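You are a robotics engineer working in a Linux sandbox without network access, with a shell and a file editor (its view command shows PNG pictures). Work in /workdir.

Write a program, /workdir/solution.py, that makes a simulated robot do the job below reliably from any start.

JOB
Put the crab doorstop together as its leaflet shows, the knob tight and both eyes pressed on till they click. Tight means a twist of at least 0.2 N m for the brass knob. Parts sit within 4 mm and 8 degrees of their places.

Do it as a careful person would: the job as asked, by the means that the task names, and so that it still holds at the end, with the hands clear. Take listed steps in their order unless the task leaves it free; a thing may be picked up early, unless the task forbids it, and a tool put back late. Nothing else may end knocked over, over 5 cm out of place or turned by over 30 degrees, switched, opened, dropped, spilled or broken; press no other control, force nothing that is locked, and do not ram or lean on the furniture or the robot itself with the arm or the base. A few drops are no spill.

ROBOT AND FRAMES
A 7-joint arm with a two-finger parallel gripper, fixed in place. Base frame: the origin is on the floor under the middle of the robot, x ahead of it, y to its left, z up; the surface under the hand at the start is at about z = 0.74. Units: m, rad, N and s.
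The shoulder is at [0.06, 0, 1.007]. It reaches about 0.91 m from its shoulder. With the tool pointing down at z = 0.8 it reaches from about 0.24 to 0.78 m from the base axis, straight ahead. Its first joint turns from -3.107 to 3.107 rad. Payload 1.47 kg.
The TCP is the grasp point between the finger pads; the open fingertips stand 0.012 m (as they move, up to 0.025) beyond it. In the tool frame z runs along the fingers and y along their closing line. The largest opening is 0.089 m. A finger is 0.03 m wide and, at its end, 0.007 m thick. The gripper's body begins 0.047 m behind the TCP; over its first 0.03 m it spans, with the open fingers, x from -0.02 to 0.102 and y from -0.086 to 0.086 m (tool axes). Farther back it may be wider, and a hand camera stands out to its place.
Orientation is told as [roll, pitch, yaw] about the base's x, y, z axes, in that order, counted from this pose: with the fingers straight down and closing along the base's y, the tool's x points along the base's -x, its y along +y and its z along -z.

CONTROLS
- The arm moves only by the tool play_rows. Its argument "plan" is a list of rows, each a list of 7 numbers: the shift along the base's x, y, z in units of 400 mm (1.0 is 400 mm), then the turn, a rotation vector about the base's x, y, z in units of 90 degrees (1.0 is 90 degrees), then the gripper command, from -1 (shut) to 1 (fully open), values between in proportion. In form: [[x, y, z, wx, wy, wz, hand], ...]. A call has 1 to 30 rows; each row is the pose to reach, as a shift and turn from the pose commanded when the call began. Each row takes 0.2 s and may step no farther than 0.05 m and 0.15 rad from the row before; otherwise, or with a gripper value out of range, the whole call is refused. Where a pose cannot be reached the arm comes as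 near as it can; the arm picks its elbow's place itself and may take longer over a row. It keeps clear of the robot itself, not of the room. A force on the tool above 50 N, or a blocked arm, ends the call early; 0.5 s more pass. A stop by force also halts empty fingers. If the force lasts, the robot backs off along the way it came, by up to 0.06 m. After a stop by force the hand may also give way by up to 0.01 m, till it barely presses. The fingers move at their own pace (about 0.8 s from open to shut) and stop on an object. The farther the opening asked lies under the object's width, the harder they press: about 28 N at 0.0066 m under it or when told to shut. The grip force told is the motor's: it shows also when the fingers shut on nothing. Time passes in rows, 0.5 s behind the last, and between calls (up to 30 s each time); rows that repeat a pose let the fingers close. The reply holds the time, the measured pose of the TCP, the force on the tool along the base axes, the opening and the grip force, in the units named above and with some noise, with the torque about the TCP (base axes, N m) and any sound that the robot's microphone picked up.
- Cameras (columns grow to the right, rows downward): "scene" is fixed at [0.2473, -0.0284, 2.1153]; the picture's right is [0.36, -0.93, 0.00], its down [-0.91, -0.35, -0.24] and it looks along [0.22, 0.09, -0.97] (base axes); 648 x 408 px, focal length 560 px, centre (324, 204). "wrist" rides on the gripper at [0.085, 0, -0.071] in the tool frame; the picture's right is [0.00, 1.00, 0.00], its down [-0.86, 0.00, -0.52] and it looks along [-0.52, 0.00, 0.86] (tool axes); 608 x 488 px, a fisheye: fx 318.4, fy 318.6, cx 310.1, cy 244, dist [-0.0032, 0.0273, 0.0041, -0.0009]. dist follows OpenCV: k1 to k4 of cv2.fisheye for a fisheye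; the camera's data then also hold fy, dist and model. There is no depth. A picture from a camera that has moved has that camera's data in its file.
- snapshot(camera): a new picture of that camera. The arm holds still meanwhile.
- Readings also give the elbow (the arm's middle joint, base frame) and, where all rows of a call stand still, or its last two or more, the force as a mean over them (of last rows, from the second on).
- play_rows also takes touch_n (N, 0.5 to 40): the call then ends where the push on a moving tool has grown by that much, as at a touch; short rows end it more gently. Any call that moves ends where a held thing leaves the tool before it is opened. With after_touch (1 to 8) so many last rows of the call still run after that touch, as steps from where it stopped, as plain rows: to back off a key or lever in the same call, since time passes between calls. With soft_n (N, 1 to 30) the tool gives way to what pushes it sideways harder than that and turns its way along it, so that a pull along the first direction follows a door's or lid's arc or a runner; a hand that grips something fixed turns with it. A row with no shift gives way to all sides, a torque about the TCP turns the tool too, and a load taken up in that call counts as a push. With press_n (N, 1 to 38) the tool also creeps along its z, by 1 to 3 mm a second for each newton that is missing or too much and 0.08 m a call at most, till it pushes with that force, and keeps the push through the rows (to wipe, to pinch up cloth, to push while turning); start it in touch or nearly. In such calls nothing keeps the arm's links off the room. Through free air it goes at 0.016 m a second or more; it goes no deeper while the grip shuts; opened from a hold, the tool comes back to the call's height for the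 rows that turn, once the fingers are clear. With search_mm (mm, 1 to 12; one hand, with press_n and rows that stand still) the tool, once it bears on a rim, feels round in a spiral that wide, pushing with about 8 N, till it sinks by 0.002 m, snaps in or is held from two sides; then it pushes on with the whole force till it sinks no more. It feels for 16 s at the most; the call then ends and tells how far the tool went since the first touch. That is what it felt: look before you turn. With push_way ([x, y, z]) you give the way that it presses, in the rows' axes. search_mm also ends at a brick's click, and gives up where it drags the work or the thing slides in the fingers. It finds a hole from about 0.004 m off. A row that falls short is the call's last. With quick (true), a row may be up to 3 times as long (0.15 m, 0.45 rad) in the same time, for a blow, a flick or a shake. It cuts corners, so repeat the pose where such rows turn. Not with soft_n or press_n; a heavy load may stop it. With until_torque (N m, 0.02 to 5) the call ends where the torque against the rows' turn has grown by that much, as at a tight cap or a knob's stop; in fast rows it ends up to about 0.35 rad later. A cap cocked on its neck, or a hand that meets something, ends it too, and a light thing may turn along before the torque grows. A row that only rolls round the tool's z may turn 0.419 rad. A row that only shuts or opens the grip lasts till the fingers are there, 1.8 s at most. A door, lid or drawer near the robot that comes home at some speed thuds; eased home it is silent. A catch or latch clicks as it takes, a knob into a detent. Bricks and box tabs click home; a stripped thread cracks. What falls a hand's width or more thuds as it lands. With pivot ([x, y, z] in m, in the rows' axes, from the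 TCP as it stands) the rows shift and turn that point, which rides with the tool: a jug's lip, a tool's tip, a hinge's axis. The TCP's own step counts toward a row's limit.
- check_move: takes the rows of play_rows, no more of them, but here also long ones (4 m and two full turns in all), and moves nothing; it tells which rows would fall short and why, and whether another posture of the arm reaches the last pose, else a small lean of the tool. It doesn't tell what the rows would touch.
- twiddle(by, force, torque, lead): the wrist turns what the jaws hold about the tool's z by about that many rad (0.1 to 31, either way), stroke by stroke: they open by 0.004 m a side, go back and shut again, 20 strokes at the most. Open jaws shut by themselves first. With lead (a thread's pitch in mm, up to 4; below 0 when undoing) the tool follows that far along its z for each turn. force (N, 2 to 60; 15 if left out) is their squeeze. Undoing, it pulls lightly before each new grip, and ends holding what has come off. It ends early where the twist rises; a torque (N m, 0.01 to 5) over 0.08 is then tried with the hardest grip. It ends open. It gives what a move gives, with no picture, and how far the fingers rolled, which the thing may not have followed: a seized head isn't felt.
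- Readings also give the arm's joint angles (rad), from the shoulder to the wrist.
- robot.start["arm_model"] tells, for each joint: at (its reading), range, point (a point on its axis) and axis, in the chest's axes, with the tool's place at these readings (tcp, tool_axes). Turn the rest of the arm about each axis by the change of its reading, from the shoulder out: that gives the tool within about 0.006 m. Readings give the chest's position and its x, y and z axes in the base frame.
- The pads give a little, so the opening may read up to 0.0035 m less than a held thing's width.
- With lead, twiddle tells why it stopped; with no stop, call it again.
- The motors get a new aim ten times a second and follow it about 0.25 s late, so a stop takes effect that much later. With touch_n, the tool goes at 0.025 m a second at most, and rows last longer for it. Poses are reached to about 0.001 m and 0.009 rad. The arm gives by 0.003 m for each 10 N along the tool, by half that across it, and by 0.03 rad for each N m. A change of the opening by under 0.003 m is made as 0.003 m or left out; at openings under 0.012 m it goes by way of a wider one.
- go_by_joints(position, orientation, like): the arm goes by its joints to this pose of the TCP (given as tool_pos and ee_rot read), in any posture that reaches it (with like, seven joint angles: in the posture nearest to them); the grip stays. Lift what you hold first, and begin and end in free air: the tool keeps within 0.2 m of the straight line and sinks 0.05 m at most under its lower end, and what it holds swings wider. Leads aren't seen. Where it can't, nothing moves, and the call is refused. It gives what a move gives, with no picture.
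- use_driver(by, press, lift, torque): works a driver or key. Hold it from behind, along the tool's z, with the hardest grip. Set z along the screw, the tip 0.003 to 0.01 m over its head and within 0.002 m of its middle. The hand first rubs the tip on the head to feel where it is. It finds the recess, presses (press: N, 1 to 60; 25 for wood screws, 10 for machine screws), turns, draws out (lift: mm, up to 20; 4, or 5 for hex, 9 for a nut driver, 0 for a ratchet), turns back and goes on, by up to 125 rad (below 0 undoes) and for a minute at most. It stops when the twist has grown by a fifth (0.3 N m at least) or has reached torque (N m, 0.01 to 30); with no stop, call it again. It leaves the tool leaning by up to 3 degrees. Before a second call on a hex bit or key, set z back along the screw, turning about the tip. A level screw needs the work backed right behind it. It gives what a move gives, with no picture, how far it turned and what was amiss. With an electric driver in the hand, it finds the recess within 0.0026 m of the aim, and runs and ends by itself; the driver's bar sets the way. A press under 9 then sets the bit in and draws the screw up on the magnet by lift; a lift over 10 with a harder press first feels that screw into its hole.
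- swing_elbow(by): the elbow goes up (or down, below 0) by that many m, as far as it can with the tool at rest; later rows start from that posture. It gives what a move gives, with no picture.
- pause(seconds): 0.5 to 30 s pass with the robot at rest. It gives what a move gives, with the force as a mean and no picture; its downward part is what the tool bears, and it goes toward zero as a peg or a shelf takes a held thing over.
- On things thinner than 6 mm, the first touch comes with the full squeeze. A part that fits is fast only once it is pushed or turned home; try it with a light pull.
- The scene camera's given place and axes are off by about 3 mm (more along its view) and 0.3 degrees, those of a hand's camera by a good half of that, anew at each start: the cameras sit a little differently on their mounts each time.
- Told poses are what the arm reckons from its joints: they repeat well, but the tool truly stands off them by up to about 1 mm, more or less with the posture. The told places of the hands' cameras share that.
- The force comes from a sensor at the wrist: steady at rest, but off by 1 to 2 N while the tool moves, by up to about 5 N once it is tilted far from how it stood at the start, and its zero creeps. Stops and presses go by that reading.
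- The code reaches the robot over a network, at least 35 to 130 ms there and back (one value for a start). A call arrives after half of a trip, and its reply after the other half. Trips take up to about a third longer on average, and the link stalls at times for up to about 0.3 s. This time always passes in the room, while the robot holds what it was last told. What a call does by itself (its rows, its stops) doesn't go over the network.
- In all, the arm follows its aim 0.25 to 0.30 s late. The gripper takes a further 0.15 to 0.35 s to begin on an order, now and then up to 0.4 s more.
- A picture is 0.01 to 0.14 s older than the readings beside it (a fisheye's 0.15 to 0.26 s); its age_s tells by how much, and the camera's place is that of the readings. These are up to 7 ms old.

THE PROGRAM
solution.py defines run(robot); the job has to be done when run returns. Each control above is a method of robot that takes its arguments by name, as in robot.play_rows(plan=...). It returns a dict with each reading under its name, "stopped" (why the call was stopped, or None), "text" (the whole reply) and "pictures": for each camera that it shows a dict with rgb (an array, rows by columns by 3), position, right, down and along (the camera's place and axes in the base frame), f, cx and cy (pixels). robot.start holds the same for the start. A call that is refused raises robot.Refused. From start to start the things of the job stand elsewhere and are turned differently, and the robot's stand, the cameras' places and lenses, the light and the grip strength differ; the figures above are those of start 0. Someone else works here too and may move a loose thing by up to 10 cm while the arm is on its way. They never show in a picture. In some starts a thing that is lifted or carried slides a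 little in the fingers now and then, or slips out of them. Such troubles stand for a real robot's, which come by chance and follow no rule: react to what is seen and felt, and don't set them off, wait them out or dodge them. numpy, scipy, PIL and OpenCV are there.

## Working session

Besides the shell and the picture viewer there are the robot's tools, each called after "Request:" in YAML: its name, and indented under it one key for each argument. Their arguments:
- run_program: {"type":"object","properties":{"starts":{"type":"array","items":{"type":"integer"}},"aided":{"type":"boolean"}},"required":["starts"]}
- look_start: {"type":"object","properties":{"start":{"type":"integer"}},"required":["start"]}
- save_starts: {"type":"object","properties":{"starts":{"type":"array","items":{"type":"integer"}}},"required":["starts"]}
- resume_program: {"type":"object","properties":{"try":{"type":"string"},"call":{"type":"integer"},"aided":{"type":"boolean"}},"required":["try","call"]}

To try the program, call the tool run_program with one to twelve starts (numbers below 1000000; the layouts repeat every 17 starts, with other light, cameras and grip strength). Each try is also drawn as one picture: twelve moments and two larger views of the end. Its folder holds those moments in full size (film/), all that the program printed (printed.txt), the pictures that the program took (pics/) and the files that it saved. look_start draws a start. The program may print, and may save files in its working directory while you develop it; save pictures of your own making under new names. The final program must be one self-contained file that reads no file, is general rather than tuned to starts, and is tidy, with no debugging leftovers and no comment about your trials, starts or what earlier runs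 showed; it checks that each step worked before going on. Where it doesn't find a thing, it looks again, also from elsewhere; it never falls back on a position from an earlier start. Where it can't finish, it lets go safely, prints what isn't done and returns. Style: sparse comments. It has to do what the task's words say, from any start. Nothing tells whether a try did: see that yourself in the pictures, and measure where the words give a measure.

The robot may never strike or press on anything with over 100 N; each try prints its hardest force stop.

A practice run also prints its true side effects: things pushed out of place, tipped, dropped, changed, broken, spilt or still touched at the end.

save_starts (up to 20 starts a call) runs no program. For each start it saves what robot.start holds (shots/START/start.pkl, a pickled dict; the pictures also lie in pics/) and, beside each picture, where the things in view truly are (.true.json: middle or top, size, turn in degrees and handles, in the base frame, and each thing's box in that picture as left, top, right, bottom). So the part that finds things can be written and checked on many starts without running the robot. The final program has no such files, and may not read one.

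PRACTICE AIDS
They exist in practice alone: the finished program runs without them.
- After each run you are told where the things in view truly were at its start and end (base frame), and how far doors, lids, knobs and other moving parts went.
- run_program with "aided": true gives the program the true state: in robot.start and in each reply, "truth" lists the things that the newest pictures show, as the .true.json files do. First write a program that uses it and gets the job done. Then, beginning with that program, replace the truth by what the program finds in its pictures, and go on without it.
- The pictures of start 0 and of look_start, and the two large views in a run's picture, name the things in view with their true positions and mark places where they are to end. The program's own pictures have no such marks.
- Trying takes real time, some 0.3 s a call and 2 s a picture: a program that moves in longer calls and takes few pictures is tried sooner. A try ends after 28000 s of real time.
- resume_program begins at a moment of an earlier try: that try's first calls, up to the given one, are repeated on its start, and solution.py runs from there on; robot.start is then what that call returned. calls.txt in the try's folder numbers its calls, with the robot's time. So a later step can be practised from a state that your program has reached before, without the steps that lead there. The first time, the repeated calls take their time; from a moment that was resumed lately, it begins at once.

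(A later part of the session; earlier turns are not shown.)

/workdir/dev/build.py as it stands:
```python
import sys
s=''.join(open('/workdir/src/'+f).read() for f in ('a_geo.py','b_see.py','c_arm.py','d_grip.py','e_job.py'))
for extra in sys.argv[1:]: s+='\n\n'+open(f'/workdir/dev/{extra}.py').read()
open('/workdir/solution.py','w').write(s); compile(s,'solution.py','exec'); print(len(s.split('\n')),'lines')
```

```bash
cd /workdir && sed -n 1,620p src/e_job.py
```

```text
# ---------------------------------------------------------------- the job

STEPS = LIMB_SEATS + [('shell', SHELL_SEAT), ('knob', KNOB_SEAT)] + [('eye', seat) for seat in EYE_SEATS]
ORDER = ['leg', 'paddle', 'pincer', 'shell', 'knob', 'eye']
NAMES = {'leg': 'walking leg', 'paddle': 'swimming paddle', 'pincer': 'pincer', 'shell': 'carapace',
         'knob': 'brass knob', 'eye': 'eye', 'belly': 'belly'}
# How far above its seat a part first meets its peg, stud or pin, and how high it may come to rest on it.
ENTRY = {'leg': 13, 'paddle': 13, 'pincer': 13, 'shell': 40, 'knob': 15, 'eye': 8}
LANDING = {'leg': 3, 'paddle': 3, 'pincer': 3, 'shell': 2.5, 'knob': 10, 'eye': 4.5}
KNOB_TORQUE = 0.3

# How widely a pose is sought: x, y, z and the three turns.
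ON_TABLE = [(2.5, 2.5, 0.3, 0.1, 0.1, 2), (5, 5, 4, 3, 6, 5)]
IN_HAND = [(1, 0.5, 0.5, 0.2, 0.2, 0.4), (3, 0.5, 5, 0.4, 8, 0.4), (8, 0.5, 8, 0.4, 20, 0.4)]
BY_THE_BALL = [(0.4, 0.5, 0.25, 2, 0.2, 0.1), (0.6, 0.5, 5, 6, 8, 0.1), (2, 0.5, 8, 10, 20, 0.1)]
IN_PINCH = [(2, 1.5, 1.5, 2, 2, 3), (5, 2, 5, 6, 15, 8)]
ON_SEAT = [(1, 1, 1, 1.5, 1.5, 2), (4, 4, 5, 5, 5, 5)]
CRAB = [(1.5, 1.5, 0.4, 0.01, 0.01, 1), (6, 6, 0.4, 0.01, 0.01, 5)]


def lookout(x, y, z=335.0):
    """The tool pose that puts the camera here, looking straight down."""
    return pose(x, y, z, rz=-90) @ pose(rx=180) @ inv(CAMERA_MOUNT)


LOOKOUTS = [lookout(586, y) for y in (-200, 40, 280)]
MORE_LOOKOUTS = [lookout(*place) for place in ((680, 240, 290), (690, 0, 300), (680, -230, 290),
                                               (480, -120, 300), (480, 130, 300), (560, 380, 300))]


class Bench:
    """What is known of the things on the table, and the looking that finds it out."""

    def __init__(self, robot):
        self.arm = Arm(robot)
        self.wood = self.ground = None
        self.mount_error = np.eye(4)
        self.belly = self.leaflet = None
        self.held = self.in_hand = self.hold = None
        self.parts, self.boards, self.lost, self.fastened = [], [], [], []

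    def things(self, *without):
        every = [self.belly, self.leaflet, *self.boards, *self.parts]
        return [t for t in every if t and t is not self.held and t not in without]

    def loose(self):
        return [part for part in self.parts if part.seat is None and part is not self.held]

    def fitted(self):
        return [part for part in self.parts if part.seat is not None]

    def open_steps(self):
        return [(kind, seat) for kind, seat in STEPS if not any(part.seat is seat for part in self.parts)]

    def sits(self, part, seat):
        error = inv(self.belly.pose @ seat) @ part.pose
        turn = 0 if part.kind in ROUND else abs(heading(error))
        return norm(error[:2, 3]) < 3.2 and -5 < error[2, 3] < 3.2 and max(tilt(error), turn) < 6

    def missing(self, *kinds):
        return sum(kind in kinds for kind, _ in STEPS) - sum(part.kind in kinds for part in self.parts)

    def lose(self, part):
        if part in self.parts:
            self.parts.remove(part)
            self.lost.append(part)

    def moving(self, tool):
        """The hand and its load with the tool at this pose."""
        if self.held:
            return hand(tool, self.hold.width) + [self.held.at(tool @ self.in_hand)]
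        return hand(tool, self.arm.opening)

    def route(self, tool):
        """Up, across and down."""
        start = self.arm.aim
        for height in (125, 150, 180, 220, 260):
            top = [raised(end, max(0, height - end[2, 3])) for end in (start, tool)]
            across = between(*top)
            if all(clearance(self.moving(row), [OFF_BENCH, *self.things()], 8) >= 8 for row in across):
                break
        up = between(start, top[0], 30) if top[0][2, 3] > start[2, 3] else []
        down = between(top[1], tool, 30) if top[1][2, 3] > tool[2, 3] else []
        return [drawn_in(row) for row in up + across + down]

    def unfold(self):
        if not self.arm.glide(self.route(HOME)):
            self.arm.play(between(self.arm.aim, aloft(self.arm.aim)))
        self.arm.swing(HOME)

    def travel(self, tool):
        """Goes to a pose, by way of other postures if the present one does not lead there."""
        def arrived():
            return self.arm.glide(self.route(tool))

        if (self.arm.contorted() and not self.held) or not arrived():
            self.unfold()
            if not arrived():
                self.arm.swing(aloft(tool))
                if not arrived():
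                    raise Trouble('a pose is out of reach')

    def look(self, tool=None):
        if tool is not None:
            self.travel(tool)
        self.arm.rest(0.8)
        picture = self.arm.robot.snapshot(camera='wrist')['pictures']['wrist']
        if self.wood is None:
            self.wood = np.median(log_colour(picture['rgb'])[60:290, 150:460, :2], (0, 1))
        view = View(picture, self.arm.gap, self.wood, self.mount_error)
        if self.held:
            view.load = [self.held.at(view.tool @ self.in_hand)]
        return view

    def look_round(self, place, height):
        """Three close pictures of a place, from different sides; for a far one the hand leans out."""
        lean = np.clip((norm(place - SHOULDER) - 770) / 3, 0, 40)
        centre = pose(*place[:2], rz=bearing(pose(*place))) @ pose(ry=-lean)
        views = []
        for yaw in (70, 180, 290):
            tool = drawn_in(centre @ pose(z=height, rz=yaw) @ pose(40) @ FINGERS_DOWN)
            while clearance(hand(tool, FULL_OPENING), self.things(), 10) < 10:
                tool = pose(-10, 0, lean / 4) @ tool
            views.append(self.look(tool))
        return views

    def begin(self):
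        """Finds the belly, calibrates the camera on it and finds the parts."""
        views = []
        for tool in LOOKOUTS + MORE_LOOKOUTS:
            views.append(self.look(tool))
            if len(views) >= len(LOOKOUTS):
                self.leaflet = find_leaflet(views)
                bellies = [hit for view in views for hit in spot(view, 'belly', pose(), self.things())]
                if bellies:
                    break
        else:
            raise Trouble('the belly is nowhere to be seen')
        belly = max(bellies, key=lambda hit: hit[0])[1]
        close = self.look_round(belly.middle, 112)
        error, belly.pose = calibrate(views + close, belly)
        for view in views + close:
            view.frame = view.told @ error
        seen = [recognise(view, belly, [], CRAB[:1]) for view in close]
        if not all(thing and apart(thing.pose, belly.pose)[0] < 3 for thing in seen):
            raise Trouble('the belly has moved')
        self.mount_error, self.belly = error, belly
        self.find_parts(views)

    def survey(self):
        views = [self.look(tool) for tool in LOOKOUTS]
        self.leaflet = find_leaflet(views) or self.leaflet
        self.find_crab(views)
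        self.strike_off(self.loose(), views)
        self.find_parts(views)
        if self.anchor() is self.belly and self.strike_off(self.fitted(), views):
            self.find_parts(views)
        for part, (kind, seat) in itertools.product(self.loose(), self.open_steps()):
            secure = kind not in ROUND or any(seat is other for other in self.fastened)
            if part.kind == kind and secure and self.sits(part, seat):
                part.seat = seat

    def strike_off(self, parts, views):
        """Forgets those of the parts that are no longer in their places; tells whether there were any."""
        gone = [part for part in parts if not self.still_there(part, views)]
        for part in gone:
            self.lose(part)
        return bool(gone)

    def still_there(self, part, views):
        for view in sorted(views, key=lambda view: norm(view.eye - part.middle))[:2]:
            others = self.things(part) + view.load
            edges, colour = view.shows(locate(view, part, others, (1, 1, 0.5, 1, 1, 1.5)), others)
            if edges > 0.6 and colour > 0.5:
                return True
        return False

    def find_crab(self, views):
        anchor = self.anchor()
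        try:
            self.track_crab(min(views, key=lambda view: norm(view.eye - self.belly.middle)))
        except Trouble:
            hits = [hit for view in views for hit in spot(view, anchor.kind, pose(z=anchor.pose[2, 3]), [])]
            if not hits:
                raise
            self.put_crab(max(hits, key=lambda hit: hit[0])[1].pose @ inv(anchor.pose))
        view = min(views, key=lambda view: norm(view.eye - self.belly.middle))
        for part in self.fitted():
            edges, colour = view.shows(part, self.things(part) + view.load)
            if 0 < edges < 0.5 and colour < 0.3:
                self.lose(part)

    def find_parts(self, views):
        """Looks for the parts that are not accounted for, from more places if need be."""
        as_laid_out = ORDER if self.ground is None else LIMBS if self.missing(*LIMBS) > 2 else ()
        fresh, searched = views, []
        for tool in MORE_LOOKOUTS + [None]:
            for kind in as_laid_out:
                self.find_laid_out(kind, fresh)
            if self.ground and not self.held:
                for kind in ORDER:
                    self.find_strays(kind, fresh, searched)
            if not self.missing(*ORDER) or self.held or tool is None:
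                break
            fresh = [self.look(tool)]
            views = views + fresh
        limbs = [part for part in self.loose()
                 if racked(part) and all(board.distance(part.pose[:3, 3]) > 4 for board in self.boards)]
        boards = find_boards(limbs, views, self.parts)
        self.boards = boards + [board for board in self.boards if clearance([board], boards) > 0]
        if self.ground is None or not self.missing(*ORDER):
            self.ground, self.lost = Ground(views, self.things(self.leaflet)), []

    def find_laid_out(self, kind, views):
        """Finds limbs on their boards, and other parts that stand on the table."""
        rest = pose(z=RAIL if kind in LIMBS else 0)
        hits = [(merit - norm(thing.middle - view.eye) / 2000, thing) for view in views if self.missing(kind)
                for merit, thing in spot(view, kind, rest, self.things(*self.boards))]
        for _, thing in sorted(hits, key=lambda hit: -hit[0]):
            twin = any(norm(thing.middle - other.middle) < 10 for other in self.things())
            shadow = kind == 'eye' and clearance([thing], filter(racked, self.parts)) < 7
            if self.missing(kind) and not twin and not shadow and clearance([thing], self.things(*self.boards)) > -3:
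                self.parts.append(thing)

    def find_strays(self, kind, views, searched):
        """Takes a close look at the likeliest patches of a missing part's colour."""
        last_seen = [part.middle for part in self.lost if part.kind == kind] or [self.belly.middle]
        leads = [(oddness + min(norm((place - at)[:2]) for at in last_seen) / 100
                  + 2 * (not self.ground.lookup(self.ground.known, place)), place)
                 for view in views if self.missing(kind) for place, oddness in patches(view, kind, self.things())]
        for doubt, place in sorted(leads, key=lambda lead: lead[0]):
            new = all(norm(place - at) > 35 for other, at in searched if other == kind)
            if self.missing(kind) and new and doubt < 5 and len(searched) < 6:
                thing = seek(self.look_round(place, 135), kind, place, self.things())
                if thing:
                    self.parts.append(thing)
                else:
                    searched.append((kind, place))

    def anchor(self):
        """The part by which the crab is best seen."""
        return next((part for part in self.fitted() if part.kind == 'shell'), self.belly)

    def put_crab(self, change):
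        for part in [self.belly, *self.fitted()]:
            part.pose = change @ part.pose

    def track_crab(self, view):
        anchor = self.anchor()
        level = anchor.at(raised(levelled(anchor.pose), 0 if anchor is self.belly else SHELL_SEAT[2, 3]))
        found = recognise(view, level, self.things(anchor) + view.load, CRAB)
        if not found:
            raise Trouble('the crab is not where it was')
        self.put_crab(found.pose @ inv(anchor.pose))

    def check_hold(self):
        if self.arm.gap < 3:
            raise Trouble(f'the {NAMES[self.held.kind]} has slipped from the fingers')

    def track_held(self, view):
        """Measures how the part sits in the fingers."""
        self.check_hold()
        kind = self.held.kind
        spreads = IN_PINCH if self.hold not in grips(kind) else BY_THE_BALL if kind == 'eye' else IN_HAND
        found = recognise(view, view.load[0], [], spreads, view.tool @ pose(z=10))
        if not found:
            raise Trouble(f'the {NAMES[kind]} cannot be made out in the fingers')
        self.held.pose, self.in_hand, view.load = found.pose, inv(view.tool) @ found.pose, [found]


class Job(Bench):
    def __init__(self, robot):
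        super().__init__(robot)
        self.mishaps = []
        # A picture that cannot be evaluated is a setback like any other.
        self.setbacks = (Trouble, robot.Refused, ValueError, cv2.error)

    # ------------------------------------------------------------ handling

    def in_the_way(self, part, frame, grip):
        """What keeps the hand from getting at the part, at this pose, with this grip."""
        tool = frame @ grip.pose
        fingers, bodies = zip(hand(tool, grip.width), *(hand(backed(tool, back), grip.opening) for back in (0, 25, 55)))
        others = self.things(part) + [OFF_BENCH] * (not racked(part.at(frame)))
        others.sort(key=lambda other: norm(other.middle - tool[:3, 3]))
        return (other for other in others if clearance(fingers, [other], 0.5) < 0.5
                or clearance(bodies, [other], 5) < 5 or other.distance(wrist(tool)) < 70)

    def fits(self, part, frame, grip):
        tool = frame @ grip.pose
        return (grip.handy(frame) and in_reach(tool) and not any(same_pinch(tool, other) for other in self.mishaps)
                and not any(self.in_the_way(part, frame, grip)))

    @contextlib.contextmanager
    def trying(self, tool):
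        """Remembers a pose of the hand that led to trouble, so that others are tried first."""
        try:
            yield
        except Trouble:
            self.mishaps.append(tool)
            raise

    def grasp(self, part, grip):
        name = NAMES[part.kind]
        self.arm.opening = grip.opening
        clear = 55 if part.kind in LIMBS else 42
        view = self.look(backed(part.pose @ grip.pose, clear))
        found = recognise(view, part, self.things(part), ON_TABLE[:1 if part.kind in ROUND else 2])
        if not found:
            self.lose(part)
            raise Trouble(f'the {name} is not where it was')
        part.pose = found.pose
        tool = part.pose @ grip.pose
        self.arm.steer(backed(tool, clear - 6))
< truncated lines 317-332 >
...       self.arm.unscrew(45)
            self.lift(12)

    def lift(self, height):
        """Lifts the held part, or lets it go if it is caught."""
        start = self.arm.aim
        if not self.arm.lift(height, 5 if self.held.kind in ROUND else 10):
            self.check_hold()
            self.arm.feel(start, 8)
            name = NAMES[self.held.kind]
            self.let_go()
            raise Caught(f'the {name} is caught')

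    def release(self, grip):
        self.arm.grip(grip.opening)
        self.arm.move(drawn_in(backed(self.arm.aim, 40)), 15)

    def let_go(self):
        self.held.pose = self.arm.tool @ self.in_hand
        self.held = None
        self.release(self.hold)

    def set_down(self, frame):
        """Lays the held part on the table."""
        view = self.look(raised(frame @ inv(self.in_hand), 35))
        self.check_hold()
        with contextlib.suppress(Trouble):
            self.track_held(view)
            self.arm.steer(raised(frame @ inv(self.in_hand), 12))
        self.arm.feel(raised(frame @ inv(self.in_hand), -2), 3, 2)
        self.check_hold()
        part = self.held
        self.let_go()
        part.pose = frame

    # ------------------------------------------------------------ making room

    def footprint(self, frame):
        """Per open limb seat, with the belly at this pose: the limb there and the hand that brings it."""
        return [(kind, [Thing(kind, frame @ seat), *hand(frame @ seat @ grips(kind)[0].pose, 23)])
                for kind, seat in self.open_steps() if kind in LIMBS]

    def room(self, frame, thing):
        """The gap between a thing and what is still to be built on the belly at this pose."""
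        stage = ORDER.index(thing.kind) if racked(thing) else len(ORDER)
        built = [t for kind, group in self.footprint(frame) if ORDER.index(kind) <= stage for t in group]
        return clearance(built + [self.belly.at(frame)], [thing], 10)

    def within_reach(self, frame):
        """Whether the arm reaches every open limb seat with the belly at this pose."""
        return all(any(in_reach(pose(4) @ frame @ seat @ grip.pose)
                       and clearance(hand(frame @ seat @ grip.pose, grip.opening), [self.belly.at(frame)]) > 0.5
                       for grip in grips(kind)) for kind, seat in self.open_steps() if kind in LIMBS)

    def best_belly_place(self):
        movable = [part for part in self.loose() if not racked(part)]
        fixed = self.things(self.belly, *self.fitted(), *movable)
        margin = 0.5 if self.fitted() else 3
        if all(self.room(self.belly.pose, t) > margin for t in fixed) and self.within_reach(self.belly.pose):
            return self.belly.pose
        best = math.inf, None
        for shift in sorted(itertools.product(range(-60, 61, 5), repeat=2), key=norm):
            frame = pose(*shift) @ self.belly.pose
            cost = any(shift) * 0.7 + norm(shift) / 40
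            if cost < best[0]:
                cost += sum(2 * max(0, 5 - self.room(frame, t)) for t in fixed)
            if cost < best[0]:
                cost += sum(self.room(frame, t) < 5 for t in movable) + 50 * (not self.within_reach(frame))
                cost += 5 * max(0, 3 - clearance([t.at(pose(*shift) @ t.pose) for t in self.fitted()], fixed, 3))
                best = min(best, (cost, frame), key=lambda option: option[0])
        return best[1]

    def free_places(self, part, rest, obstacles):
        """Poses on bare table, the nearest, roomiest and easiest to reach first."""
        gaps = self.ground.gaps(self.things(part) + obstacles)
        spots = Ground.SPOTS[::4, ::4].reshape(-1, 3)
        spots = spots[(spots[:, 0] > 380) & (abs(spots[:, 1]) < 400)]
        effort = norm((spots - part.middle)[:, :2], axis=1) + 2 * np.maximum(norm(spots - SHOULDER, axis=1) - 780, 0)
        options = []
        for turn in range(-180, 180, 30):
            laid = part.at(pose(rz=heading(part.pose) + turn) @ rest)
            shifts = spots - laid.middle * (1, 1, 0)
            gap = self.ground.lookup(gaps, shifts[:, None] + laid.cloud).min(1)
            costs = effort + abs(turn) / 3 - 4 * np.minimum(gap, 35)
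            options += [(cost, shift, laid.pose) for cost, shift in zip(costs[gap > 12], shifts[gap > 12])]
        return (pose(*shift) @ frame for _, shift, frame in sorted(options, key=lambda option: option[0]))

    def ways_to_lay(self, part):
        """Upright, else on its side, else anyhow; each with the grips of which one must then fit."""
        kind, upright = part.kind, RESTS[part.kind][0]
        yield upright, self.seat_grips(part) or grips(kind)
        if tilt(part.pose) > 30 and kind != 'shell':
            spun = [RESTS[kind][1] @ pose(rz=spin) for spin in range(0, 360, 30)]
            for rest in spun if kind in ROUND else ON_ITS_SIDE:
                yield rest, first(2, turning_grips(kind, rest, upright))
            if kind == 'knob':
                yield RESTS[kind][2], first(2, turning_grips(kind, RESTS[kind][2], RESTS[kind][1]))
        # A limb that is left leaning falls on its side.
        for lean in (40, -40, 0) if kind in LIMBS and abs(part.pose[2, 1]) < 0.5 else (0,):
            laid = part.at(pose(rx=lean) @ pose(rz=90 - heading(part.pose @ pose(rz=90))) @ part.pose)
            yield inv(levelled(laid.pose)) @ raised(laid.pose, -laid.bottom), None

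    def plan_shift(self, part, belly, keep_clear=(), rolls=(0,)):
        """A grip and a new place for a part."""
        def suits(frame, grip, onward):
            roughly = nudged(frame, part.shape.middle, np.outer((0, 1, -1), (7, 5, 0, 0, 0, 3)))
            return (self.fits(part, frame, grip) and self.room(belly, part.at(frame)) >= 10
                    and (onward is None or any(all(self.fits(part, at, then) for at in roughly) for then in onward)))

        obstacles = [*keep_clear, self.belly.at(belly)] + [Thing(kind, belly @ seat) for kind, seat in LIMB_SEATS]
        for rest, onward in self.ways_to_lay(part):
            ways = turning_grips(part.kind, part.pose, rest, rolls)
            ways = [self.hold] if part is self.held else (grip for grip in ways if self.fits(part, part.pose, grip))
            for grip in first(3, (grip for grip in ways if grip.handy(rest))):
                places = (frame for frame in self.free_places(part, rest, obstacles)
                          if max(apart(frame, part.pose)) > 15 and in_reach(pose(4) @ frame @ grip.pose)
                          and (onward is None or any(in_reach(frame @ then.pose) for then in onward)))
                for frame in itertools.islice(places, 200):
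                    if suits(frame, grip, onward):
                        return part, grip, frame
        return None

    def plan_clearing(self, part, belly):
        """A plan to shift another part that keeps the hand from this one."""
        ways = [grip for rest in RESTS[part.kind] for grip in first(80, turning_grips(part.kind, part.pose, rest))]
        blocked = [(list(self.in_the_way(part, part.pose, grip)), grip)
                   for grip in ways if in_reach(part.pose @ grip.pose)]
        movable, tried = self.parts if self.anchor() is self.belly else self.loose(), []
        for others, grip in sorted(blocked, key=lambda option: sum(1 + (t.seat is not None) for t in option[0])):
            if set(others) <= set(movable):
                for other in set(others) - set(tried):
                    tried.append(other)
                    plan = self.plan_shift(other, belly, hand(part.pose @ grip.pose, grip.opening))
                    if plan:
                        return plan
        return None

    def plan_escape(self, part):
        """Slides that free a part between the limbs: the crab backs off, or shoves it outwards and returns."""
        def gap(shift, things, enough):
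            return clearance([t.at(pose(*shift) @ t.pose) for t in crab], things, enough)

        crab = [self.belly, *self.fitted()]
        others = self.things(part, *crab)
        if gap((0, 0), [part], 25) == 25 or part.bottom > 5:
            return []
        spare = gap((0, 0), others, 2)
        shifts = [shift for shift in np.mgrid[-90:91:10, -90:91:10].reshape(2, -1).T
                  if all(gap(shift * share, others, 2) >= spare for share in (1, 0.7, 0.35))]
        back = max((shift for shift in shifts if shift[0] <= 0), key=lambda s: gap(s, [part], 30) - norm(s) / 10)
        if gap(back, [part], 30) > 25:
            return [back]
        outwards = (part.middle - self.belly.middle)[:2]
        shove = max(shifts, key=lambda shift: shift @ outwards / norm(outwards) - norm(shift) / 2)
        return [shift for shift in (shove, back - shove) if shift.any()]

    def shift(self, part, grip, frame):
        tangled = part is not self.held and clearance([part], [self.belly, *self.fitted()]) < 5
        if part is not self.held:
            self.pick(part, grip)
        with self.trying(frame @ grip.pose):
            self.set_down(frame)
        self.mishaps = []
        if tangled or tilt(frame) > 30 or self.missing(*ORDER):
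            self.survey()

    def relocate(self, part, belly):
        plan = self.plan_shift(part, belly)
        if not plan and part is not self.held:
            plan = self.plan_clearing(part, belly) or self.plan_shift(part, belly, rolls=(15, -15))
        if plan:
            return self.shift(*plan)
        slides = [] if part is self.held else self.plan_escape(part)
        if not slides:
            self.mishaps = []
            raise Trouble(f'there is no way to move the {NAMES[part.kind]}')
        for shift in slides:
            self.slide_crab(shift)
        self.survey()

    def slide_crab(self, shift):
        handle = self.anchor()
        ways = [grip for grip in grips(handle.kind)
                if all(self.fits(handle, at, grip) for at in (handle.pose, pose(*shift) @ handle.pose))]
        if not ways:
            self.mishaps = []
            raise Trouble('the hand cannot get at the crab')
        with self.trying(handle.pose @ ways[0].pose):
            self.grasp(handle, ways[0])
        self.arm.move(pose(*np.multiply(shift, 1 + 3.5 / norm(shift))) @ self.arm.aim, 4)
        self.release(ways[0])
        self.put_crab(pose(*shift))
        self.track_crab(self.look())

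    def make_room(self):
        """Does one thing that clears the way for the limbs; tells whether any was needed."""
        if self.anchor() is not self.belly:
            return False
        frame = self.best_belly_place()
        for part in self.loose():
            if not racked(part) and self.room(frame, part) < 5:
                self.relocate(part, frame)
                return True
        if apart(frame, self.belly.pose)[0] > 1:
            self.slide_crab((frame - self.belly.pose)[:2, 3])
            return True
        return False

    # ------------------------------------------------------------ assembling

    def goal(self, kind, seat, grip):
        """Where a part has to go; a round one turned so that the camera is behind it."""
        frame = self.belly.pose @ seat
        if kind == 'eye' and self.anchor() is not self.belly:
            frame = self.anchor().pose @ inv(SHELL_SEAT) @ seat
        if kind in ROUND:
            frame = frame @ pose(rz=-90 - heading(grip.pose @ FINGERS_DOWN))
        return frame

    def seat_grips(self, part, seats=None):
        """The grips with which the part can be put on one of its open seats."""
        seats = seats or [seat for kind, seat in self.open_steps() if kind == part.kind]
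        return [grip for grip in grips(part.kind) if not (part.kind == 'knob' and grip.awkward)
                and any(self.fits(part, self.goal(part.kind, seat, grip), grip) for seat in seats)]

    def take(self, kind):
        """Picks up a part and tells its seat, or first lays one out so that it can be picked up."""
        parts = [part for part in self.loose() if part.kind == kind]
        if not parts:
            raise Trouble(f'no {NAMES[kind]} is to be seen')
        plans = []
        for part in parts:
            ways = [grip for grip in grips(kind) if tilt(part.pose) < 30 and self.fits(part, part.pose, grip)]
            options = [(seat, grip) for k, seat in self.open_steps() if k == kind and ways
                       for grip in first(1, (grip for grip in self.seat_grips(part, [seat]) if grip in ways))]
            plans += [((racked(part), len(options), grip.awkward, norm(part.middle - (self.belly.pose @ seat)[:3, 3])),
                       part, seat, grip) for seat, grip in options]
            if not options and not racked(part) and (plan := self.plan_shift(part, self.belly.pose)):
                return self.shift(*plan)
        if not plans:
            return self.relocate(parts[0], self.belly.pose)
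        _, part, seat, grip = min(plans, key=lambda plan: plan[0])
        self.pick(part, grip)
        return seat

    def lower(self, seat, aside):
        """Lowers the held part onto its seat; tells whether it went down far enough."""
        def height():
            self.check_hold()
            return (self.arm.tool @ self.in_hand)[2, 3] - goal[2, 3]

        kind = self.held.kind
        hover = raised(self.goal(kind, seat, self.hold), ENTRY[kind] + 16) @ inv(self.in_hand)
        # The carapace would hide the belly, so it is held aside for the look.
        view = self.look(pose(-100, 0, 10) @ hover if kind == 'shell' else hover)
        self.track_held(view)
        self.track_crab(view)
        goal = self.goal(kind, seat, self.hold)
        if kind in ROUND:
            goal = goal @ pose(rz=heading(inv(goal) @ self.held.pose))
        tool = goal @ inv(self.in_hand) @ pose(*aside)
        if kind == 'shell':
            self.arm.move(raised(tool, ENTRY[kind] + 26))
        self.arm.steer(raised(tool, ENTRY[kind] + 3))
        self.arm.sounds = ''
        self.arm.feel(raised(tool, -1.5), 5)
        for force in (5, 8, 12):
            if kind not in ROUND and 1.5 < height() < ENTRY[kind] - 0.5:
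                self.arm.press(force)
        if kind not in LIMBS and height() > LANDING[kind]:
            self.arm.grope()
        return height() < LANDING[kind] and apart(raised(tool, height()), self.arm.tool)[0] < 5.5

    def tighten(self):
        """Screws the knob down; tells whether it got tight on the carapace, and else undoes it."""
        rolled, tight = self.arm.twist(58, KNOB_TORQUE)
        if tight and rolled > 20:
            return True
        self.arm.unscrew(rolled + 3)
        return False

    def press_home(self, eye):
        """Presses the eye ever harder with the shut fingertips; tells whether it clicked."""
        def clicked():
            return 'snap' in self.arm.sounds.rpartition('pop')[2]

        top = moved(eye.pose, (0, 0, EYE_HEIGHT + fingertip(0)))
        tool = pose(*top, rz=heading(self.belly.pose) - 90) @ FINGERS_DOWN
        self.arm.grip(0)
```

```bash
cd /workdir && python dev/build.py && md5sum solution.py && sed -n 314,336p src/e_job.py && sed -n 612,740p src/e_job.py
```

```text
1834 lines
efce6b13165a03773daa8b6fea647fe6  solution.py
        part.pose = found.pose
        tool = part.pose @ grip.pose
        self.arm.steer(backed(tool, clear - 6))
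        met = self.arm.feel(tool, 6, 5) and apart(self.arm.tool, tool)[0] > 3
        if not met:
            self.arm.grip(0)
        if met or abs(self.arm.gap - grip.width - 0.5) > 3.5 + grip.width / 20:
            self.release(grip)
            self.lose(part)
            raise Trouble(f'the fingers did not get the {name}')

    def pick(self, part, grip):
        with self.trying(part.pose @ grip.pose):
            self.grasp(part, grip)
            self.held, self.hold, part.seat = part, grip, None
            self.in_hand = inv(self.arm.tool) @ part.pose
            self.in_hand[1, 3] = inv(grip.pose)[1, 3]
            if part.kind == 'knob' and norm(part.middle - moved(self.belly.pose, (0, 0, STUD_TOP))) < 9:
                self.arm.unscrew(45)
            self.lift(12)

    def lift(self, height):
        """Lifts the held part, or lets it go if it is caught."""

    def press_home(self, eye):
        """Presses the eye ever harder with the shut fingertips; tells whether it clicked."""
        def clicked():
            return 'snap' in self.arm.sounds.rpartition('pop')[2]

        top = moved(eye.pose, (0, 0, EYE_HEIGHT + fingertip(0)))
        tool = pose(*top, rz=heading(self.belly.pose) - 90) @ FINGERS_DOWN
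        self.arm.grip(0)
        self.arm.steer(raised(tool, 8))
        if self.arm.feel(raised(tool, -9), 5):
            for force in (14, 22, 30, 38):
                if not clicked():
                    self.arm.press(force)
            if not clicked():
                self.arm.feel(raised(self.arm.aim, -2), 5, 0.3)
        self.arm.move(raised(self.arm.aim, 25), 15)
        self.arm.grip(FULL_OPENING)
        return clicked()

    def holds_fast(self, part):
        """Tries a part with a light pull; if it gives, it is in the hand again."""
        try:
            self.pick(part, self.hold)
        except Caught:
            return True
        return False

    def confirm(self, part, seat):
        found = recognise(self.look(), part, self.things(part), ON_SEAT)
        if not (found and self.sits(found, seat)):
            self.lose(part)
            raise Trouble(f'the {NAMES[part.kind]} is not seated')
        part.pose, part.seat = found.pose, seat

    def mount(self, kind, seat):
        part = self.held
        for aside in ((0, 0), (0.9, 0), (-0.9, 0), (0, 0)):
            if self.lower(seat, aside) and (kind != 'knob' or self.tighten()):
                break
            self.lift(16)
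        else:
            raise Trouble(f'the {NAMES[kind]} does not go on')
        self.let_go()
        if kind in ROUND:
            part.pose = self.goal(kind, seat, self.hold)
        if kind == 'eye' and not (self.press_home(part) or self.holds_fast(part)):
            raise Trouble('the eye does not click')
        self.fastened.append(seat)
        self.confirm(part, seat)

    def advance(self):
        """Fits the next part, after whatever has to be moved for it."""
        for _ in range(12):
            kind = self.open_steps()[0][0]
            seat = None if self.make_room() else self.take(kind)
            if seat is not None:
                return self.mount(kind, seat)
        raise Trouble(f'no way was found to get at the {NAMES[kind]}')

    def withdraw(self):
        """Gets the hand up and away; a part that has got away is struck off."""
        self.arm.rest(0.5)
        if self.held and self.arm.gap < 3:
            self.held.pose = self.arm.tool @ self.in_hand
            self.lose(self.held)
            self.held = None
            self.arm.grip(self.hold.opening)
        elif not self.held and self.arm.opening == 0:
            self.arm.grip(self.arm.gap + 10)
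        if self.arm.aim[2, 3] < 150:
            self.arm.lift(150 - self.arm.aim[2, 3], 8)
        if not self.held:
            self.arm.grip(FULL_OPENING)

    def recover(self):
        self.withdraw()
        if not self.belly:
            return self.begin()
        self.survey()
        if self.held:
            self.relocate(self.held, self.belly.pose)

    def assemble(self):
        self.arm.swing(HOME)
        troubles, fresh = [], False
        while len(troubles) < 14:
            try:
                if not fresh:
                    self.recover()
                if not self.open_steps():
                    return
                self.advance()
                troubles, self.mishaps = [], []
                # All is looked over before the carapace hides the hubs, and at the end.
                fresh = len(self.fitted()) not in (len(LIMB_SEATS), len(STEPS))
            except self.setbacks as trouble:
                troubles.append(trouble)
                fresh = False
        raise troubles[-1]

    def leave(self):
        """Lays down what is held and clears the work."""
        self.withdraw()
        if self.held:
            with contextlib.suppress(*self.setbacks):
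                self.relocate(self.held, self.belly.pose)
        if self.held:
            self.arm.feel(raised(self.arm.aim, -self.arm.aim[2, 3]), 3, 5)
            self.let_go()
        self.travel(HOME)


def run(robot):
    job = Job(robot)
    try:
        job.assemble()
        print('The crab doorstop is together.')
    except job.setbacks as trouble:
        left = ', '.join(NAMES[kind] for kind, _ in job.open_steps())
        print(f'Stopped: {trouble}. Not done: {left or "the final check"}.')
        with contextlib.suppress(*job.setbacks):
            job.leave()
```

```bash
cd /workdir && cat src/c_arm.py src/d_grip.py
```

```text
# ---------------------------------------------------------------- moving

SHOULDER = np.array([60.0, 0.0, 267.0])
HOME = pose(450, 0, 260, rz=180) @ FINGERS_DOWN


def bearing(frame):
    return math.atan2(frame[1, 3], frame[0, 3] - SHOULDER[0]) / DEG


def unpack(tool):
    """Position, swing away from the vertical and yaw, unwrapped as the last joint needs it."""
    axis = np.cross((0, 0, -1), tool[:3, 2])
    swing = axis / (norm(axis) + 1e-12) * math.atan2(norm(axis), -tool[2, 2]) / DEG
    yaw = heading(pose(0, 0, 0, *-swing) @ tool @ FINGERS_DOWN)
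    return np.r_[tool[:3, 3], swing[:2], bearing(tool) + (yaw - bearing(tool)) % 360]


def pack(state):
    return pose(*state[:5]) @ pose(rz=state[5]) @ FINGERS_DOWN


def between(start, end, step=45.0):
    """Tool poses from start to end, a row apart."""
    a, b = unpack(start), unpack(end)
    count = math.ceil(max(norm((b - a)[:3]) / step, (norm((b - a)[3:5]) + abs(b - a)[5]) / 8, 1))
    return [pack(state) for state in np.linspace(a, b, count + 1)[1:]]


def batches(frames):
    """As many rows at a time as turn the tool by less than half a turn."""
    return [frames[k:k + 21] for k in range(0, len(frames), 21)]


def wrist(tool):
    """Where the wrist's axes cross."""
    shoulder = moved(inv(tool), SHOULDER)
    return moved(tool, (*shoulder[:2] * 76 / norm(shoulder[:2]), -247))


def stretch(tool):
    """How far the wrist is from the shoulder; the straight arm spans 649."""
    return norm(wrist(tool) - SHOULDER)


def in_reach(tool):
    _, y, z = wrist(tool)
    return (abs(y) < 460 and z > 90 and 230 < stretch(tool) < 640 and 230 < stretch(backed(tool, 55)) < 645
            and 12 < unpack(tool)[5] - bearing(tool) < 348)


def drawn_in(tool):
    """The pose, moved towards the robot as far as the arm's length calls for."""
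    while stretch(tool) > 645.5:
        tool = pose(*moved(pose(rz=bearing(tool)), (-1, 0, 0))) @ tool
    return tool


def aloft(tool):
    return drawn_in(raised(tool, max(0, 230 - tool[2, 3])))


class Arm:
    def __init__(self, robot):
        self.robot = robot
        self.opening = FULL_OPENING
        self.sounds = ''
        self.note(robot.start, True)

    def note(self, reading, rebase):
        """Takes in a reply. With rebase, later moves count from the measured pose."""
        self.reading = reading
        self.sounds += str(reading.get('heard', ''))
        self.gap = reading['finger_gap'] * 1000
        self.tool = np.eye(4)
        self.tool[:3, :3] = Rotation.from_euler('xyz', reading['ee_rot']).as_matrix() @ FINGERS_DOWN[:3, :3]
        self.tool[:3, 3] = np.array(reading['tool_pos']) * 1000 - (0, 0, TABLE)
        if rebase:
            self.aim = self.tool

    def swing(self, tool):
        """Goes to a pose in free air by the joints, into an easy posture if there is a way."""
        goal = {'position': ((tool[:3, 3] + (0, 0, TABLE)) / 1000).tolist(),
                'orientation': Rotation.from_matrix((tool @ FINGERS_DOWN)[:3, :3]).as_euler('xyz').tolist()}
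        for posture in ({'like': [bearing(tool) * DEG, -0.3, 0, 1.9, 0, 1.3, 0]}, {}):
            with contextlib.suppress(self.robot.Refused):
                return self.note(self.robot.go_by_joints(**goal, **posture), True)
        raise Trouble('the arm finds no way')

    def contorted(self):
        joints = np.array(self.reading['joint angles']) / DEG
        return abs(joints[0] - bearing(self.tool)) > 75 or joints[5] < -10

    def rest(self, seconds):
        self.note(self.robot.pause(seconds=seconds), True)

    def plan(self, frames):
        return np.array([[*(frame[:3, 3] - self.aim[:3, 3]) / 400,
                          *Rotation.from_matrix(frame[:3, :3] @ self.aim[:3, :3].T).as_rotvec() / (90 * DEG),
                          2 * self.opening / FULL_OPENING - 1] for frame in frames]).tolist()

    def play(self, frames, **options):
        """Goes through these tool poses; tells whether it was stopped on the way."""
        for rows in batches(frames):
            reading = self.robot.play_rows(plan=self.plan(rows), **options)
            self.aim = rows[-1]
            stopped = bool(reading['stopped']) or 'out of reach' in reading['text']
            self.note(reading, stopped)
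            if stopped:
                return True
        return False

    def follow(self, frames):
        if self.play(frames):
            raise Trouble(f"the arm stopped: {self.reading['stopped'] or 'out of reach'}")

    def glide(self, frames):
        """Follows these poses while the arm's posture allows it; tells whether it got through."""
        for rows in batches(frames):
            if 'fall short' in self.robot.check_move(plan=self.plan(rows))['text']:
                return False
            self.follow(rows)
        return True

    def move(self, tool, step=45.0):
        self.follow(between(self.aim, tool, step))

    def steer(self, tool):
        """Moves, then corrects what the arm falls short by."""
        for _ in range(3):
            self.aim = self.tool
            self.follow(between(self.aim, tool, 15) + [tool])
            distance, angle = apart(self.tool, tool)
            if distance < 0.35 and angle < 0.35:
                break
        self.aim = self.tool

    def feel(self, tool, force, step=1.5):
        """Moves slowly; tells whether it met this force."""
        return self.play(between(self.aim, tool, step) + [tool], touch_n=force)

    def lift(self, height, limit):
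        """Goes up; tells whether the tool came free with less than this pull."""
        return not self.feel(drawn_in(raised(self.aim, height)), limit, 5)

    def grip(self, opening):
        self.opening = min(opening, FULL_OPENING)
        self.play([self.aim] * 2)

    def press(self, force):
        """Pushes straight down, yielding sideways so that nothing jams."""
        self.play([self.aim] * 12, press_n=force, soft_n=1, push_way=[0, 0, -1])
        self.aim = self.tool

    def grope(self):
        """Feels round for the pin under the held part."""
        self.play([self.aim] * 12, press_n=6, search_mm=5, push_way=[0, 0, -1])
        self.aim = self.tool

    def twist(self, angle, torque):
        """Screws what is between the fingers; tells by how much, and whether it reached the torque."""
        rolled = 0.0
        while abs(angle - rolled) > 1:
            rest = float(np.clip(angle - rolled, -31, 31))
            self.note(self.robot.twiddle(by=rest, lead=math.copysign(THREAD_PITCH, angle), torque=torque), True)
            self.opening = self.gap
            text = self.reading['text']
            step = float(re.search(r'fingers rolled: (\S+)', text)[1])
            rolled += step
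            if 'stopped:' in text or abs(step) < 0.5:
                return rolled, 'rose to the torque' in text
        return rolled, False

    def unscrew(self, angle):
        self.twist(-angle, 1)
        self.grip(0)


# ---------------------------------------------------------------- grips

# Where a limb can be pinched: across its faces (x, z), and across its edges (x, z, slope, width).
FACE_SITES = {'leg': [(24, 7), (41, 19), (55, 30), (68, 19), (79, -4)],
              'paddle': [(24, 7), (46, 12), (59, -7), (72, 10), (60, 20)],
              'pincer': [(24, 7), (48, -6), (52, 28), (74, 2), (70, 34)]}
HUB_SITES = [(x, 7, 90, 14) for x in (0, 9, 18.5)]
EDGE_SITES = {'leg': [(37.5, 14, -43, 11.5), (41.5, 18.5, -43, 11.7), (77.5, -2, 14, 10.5), (65, 20, 47, 14.5),
                      (59.5, 25.5, 47, 14.5), *HUB_SITES],
              'paddle': [(64, 13, -43, 40.5), (60, 6, 88, 44), *HUB_SITES],
              'pincer': [(78, 25.5, -31, 57.3), (66, 14, -41, 56.5), (58, 13, 95, 58), *HUB_SITES]}
# How far the fingertips go past a site, and how far it is off the pads' middle.
BITES = [(12, 0), (8, 0), (4.5, 0)] + [(depth, side * (15 - depth)) for depth in (7, 4.5, 3, 1.5) for side in (1, -1)]


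class Grip:
    """The tool's pose in a part's frame. The less awkward, the better it holds."""

    def __init__(self, frame, width, room, awkward):
        self.pose, self.width, self.opening, self.awkward = frame, width, width + room, awkward

    def handy(self, frame):
        """Whether the hand points down enough and is above the table, with the part at this pose."""
        tool = frame @ self.pose
        shapes = hand_shapes(round(self.width))[0], *hand_shapes(round(self.opening))
        return tool[2, 2] < -0.37 and all((shape.cloud @ tool[2, :3]).min() + tool[2, 3] > least
                                          for shape, least in zip(shapes, (0.7, 0, 7)))

    def clears(self, part):
        """Whether the fingers get round the part and meet it only with their pads."""
        tool = part.pose @ self.pose
        return all(clearance(hand(tool, gap), [part], 0) > -0.3 for gap in (self.width + 3, self.opening))


def top_grip(point, floor, width, room, yaw, lean):
    """The hand round a point of an upright part, the lowest fingertip corner at a given height."""
    depth, sin, cos = point[2] - floor, abs(math.sin(lean * DEG)), math.cos(lean * DEG)
    inset = min(15, depth / (2 * sin + 1e-9))
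    back = (depth - inset * sin) / cos
    return Grip(pose(*point, rz=yaw) @ FINGERS_DOWN @ pose(ry=lean)
                @ pose(np.sign(lean) * (15 - inset), 0, back - fingertip(width)), width, room, abs(lean))


@functools.cache
def grips(kind):
    """Ways to take an upright part, the best first."""
    if kind in LIMBS:
        return [top_grip((34, 0, 12), 1, LIMBS[kind][0], 9, 0, lean) for lean in (0, -4, -7, -10, 8, 16, 24)]
    if kind == 'belly':
        return [top_grip((0, 0, 60), 47, 8, 14, yaw, 0) for yaw in (270, 180, 0)]
    if kind == 'shell':
        return [top_grip((0, 0, 21), 12.5, width, 12, yaw, lean) for lean in (0, 7, 14, 21, 28, 35)
                for yaw, width in ((0, 38), (180, 38), (270, 52), (90, 52))]
    point, floor, width, room = ((0, 0, 14), 4.5, 31, 12) if kind == 'knob' else ((0, 0, 17), 3, 15.5, 9)
    return [top_grip(point, floor, width, room, 180 + yaw, lean) for lean in (0, 7, 14, 21, 28, 35, 42)
            for yaw in sorted(range(-150, 151, 30), key=abs)]


@functools.cache
def pinches(kind, roll):
    """Ways to take a part from any side. With roll, the fingers come askew and turn it as they shut."""
    if kind in LIMBS:
        sites = [(pose(x, 0, z), LIMBS[kind][0]) for x, z in FACE_SITES[kind]]
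        sites += [(pose(x, 0, z, ry=-slope) @ pose(rz=90), width) for x, z, slope, width in EDGE_SITES[kind]]
    elif kind in ROUND:
        height, width, length = (10.5, 31, 23) if kind == 'knob' else (17.2, 15.5, EYE_HEIGHT)
        sites = [(pose(z=height, rz=yaw), width) for yaw in range(0, 180, 15)] + [(pose(z=length / 2, rx=90), length)]
    else:
        return []
    middle = shape_of(kind).cloud.mean(0)
    turns = [pose(ry=angle) @ pose(rz=flip) for angle in range(0, 360, 6) for flip in (0, 180)]
    slack = abs(roll) / 7
    bites = [(site, width + slack, pose(rx=roll) @ pose(-aside, 0, depth - slack - fingertip(width)),
              0.4 * norm(site[:3, 3] - middle) + 0.5 * abs(aside) + 2 * (12 - depth))
             for site, width in sites for depth, aside in BITES]
    return [Grip(site @ turn @ bite, width, 8, awkward) for site, width, bite, awkward in bites for turn in turns]


def turning_grips(kind, start, end, rolls=(0,)):
    """The grips that can take a part from one pose to another, whatever its heading, the best first."""
    def cost(grip):
        return grip.awkward + max(180 - tilt(frame @ grip.pose) for frame in (start, end))

    if max(tilt(start), tilt(end)) < 30:
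        yield from (grip for grip in grips(kind) if grip.handy(start) and grip.handy(end))
    handy = [grip for roll in rolls for grip in pinches(kind, roll) if grip.handy(start) and grip.handy(end)]
    yield from (grip for grip in sorted(handy, key=cost) if grip.clears(Thing(kind, start)))


def same_pinch(a, b):
    """Whether the fingers close on the same spot and along the same line at two poses of the tool."""
    return abs(a[:3, 1] @ b[:3, 1]) > 0.94 and norm(moved(a, (0, 0, 12)) - moved(b, (0, 0, 12))) < 18


def first(count, items):
    return list(itertools.islice(items, count))
```

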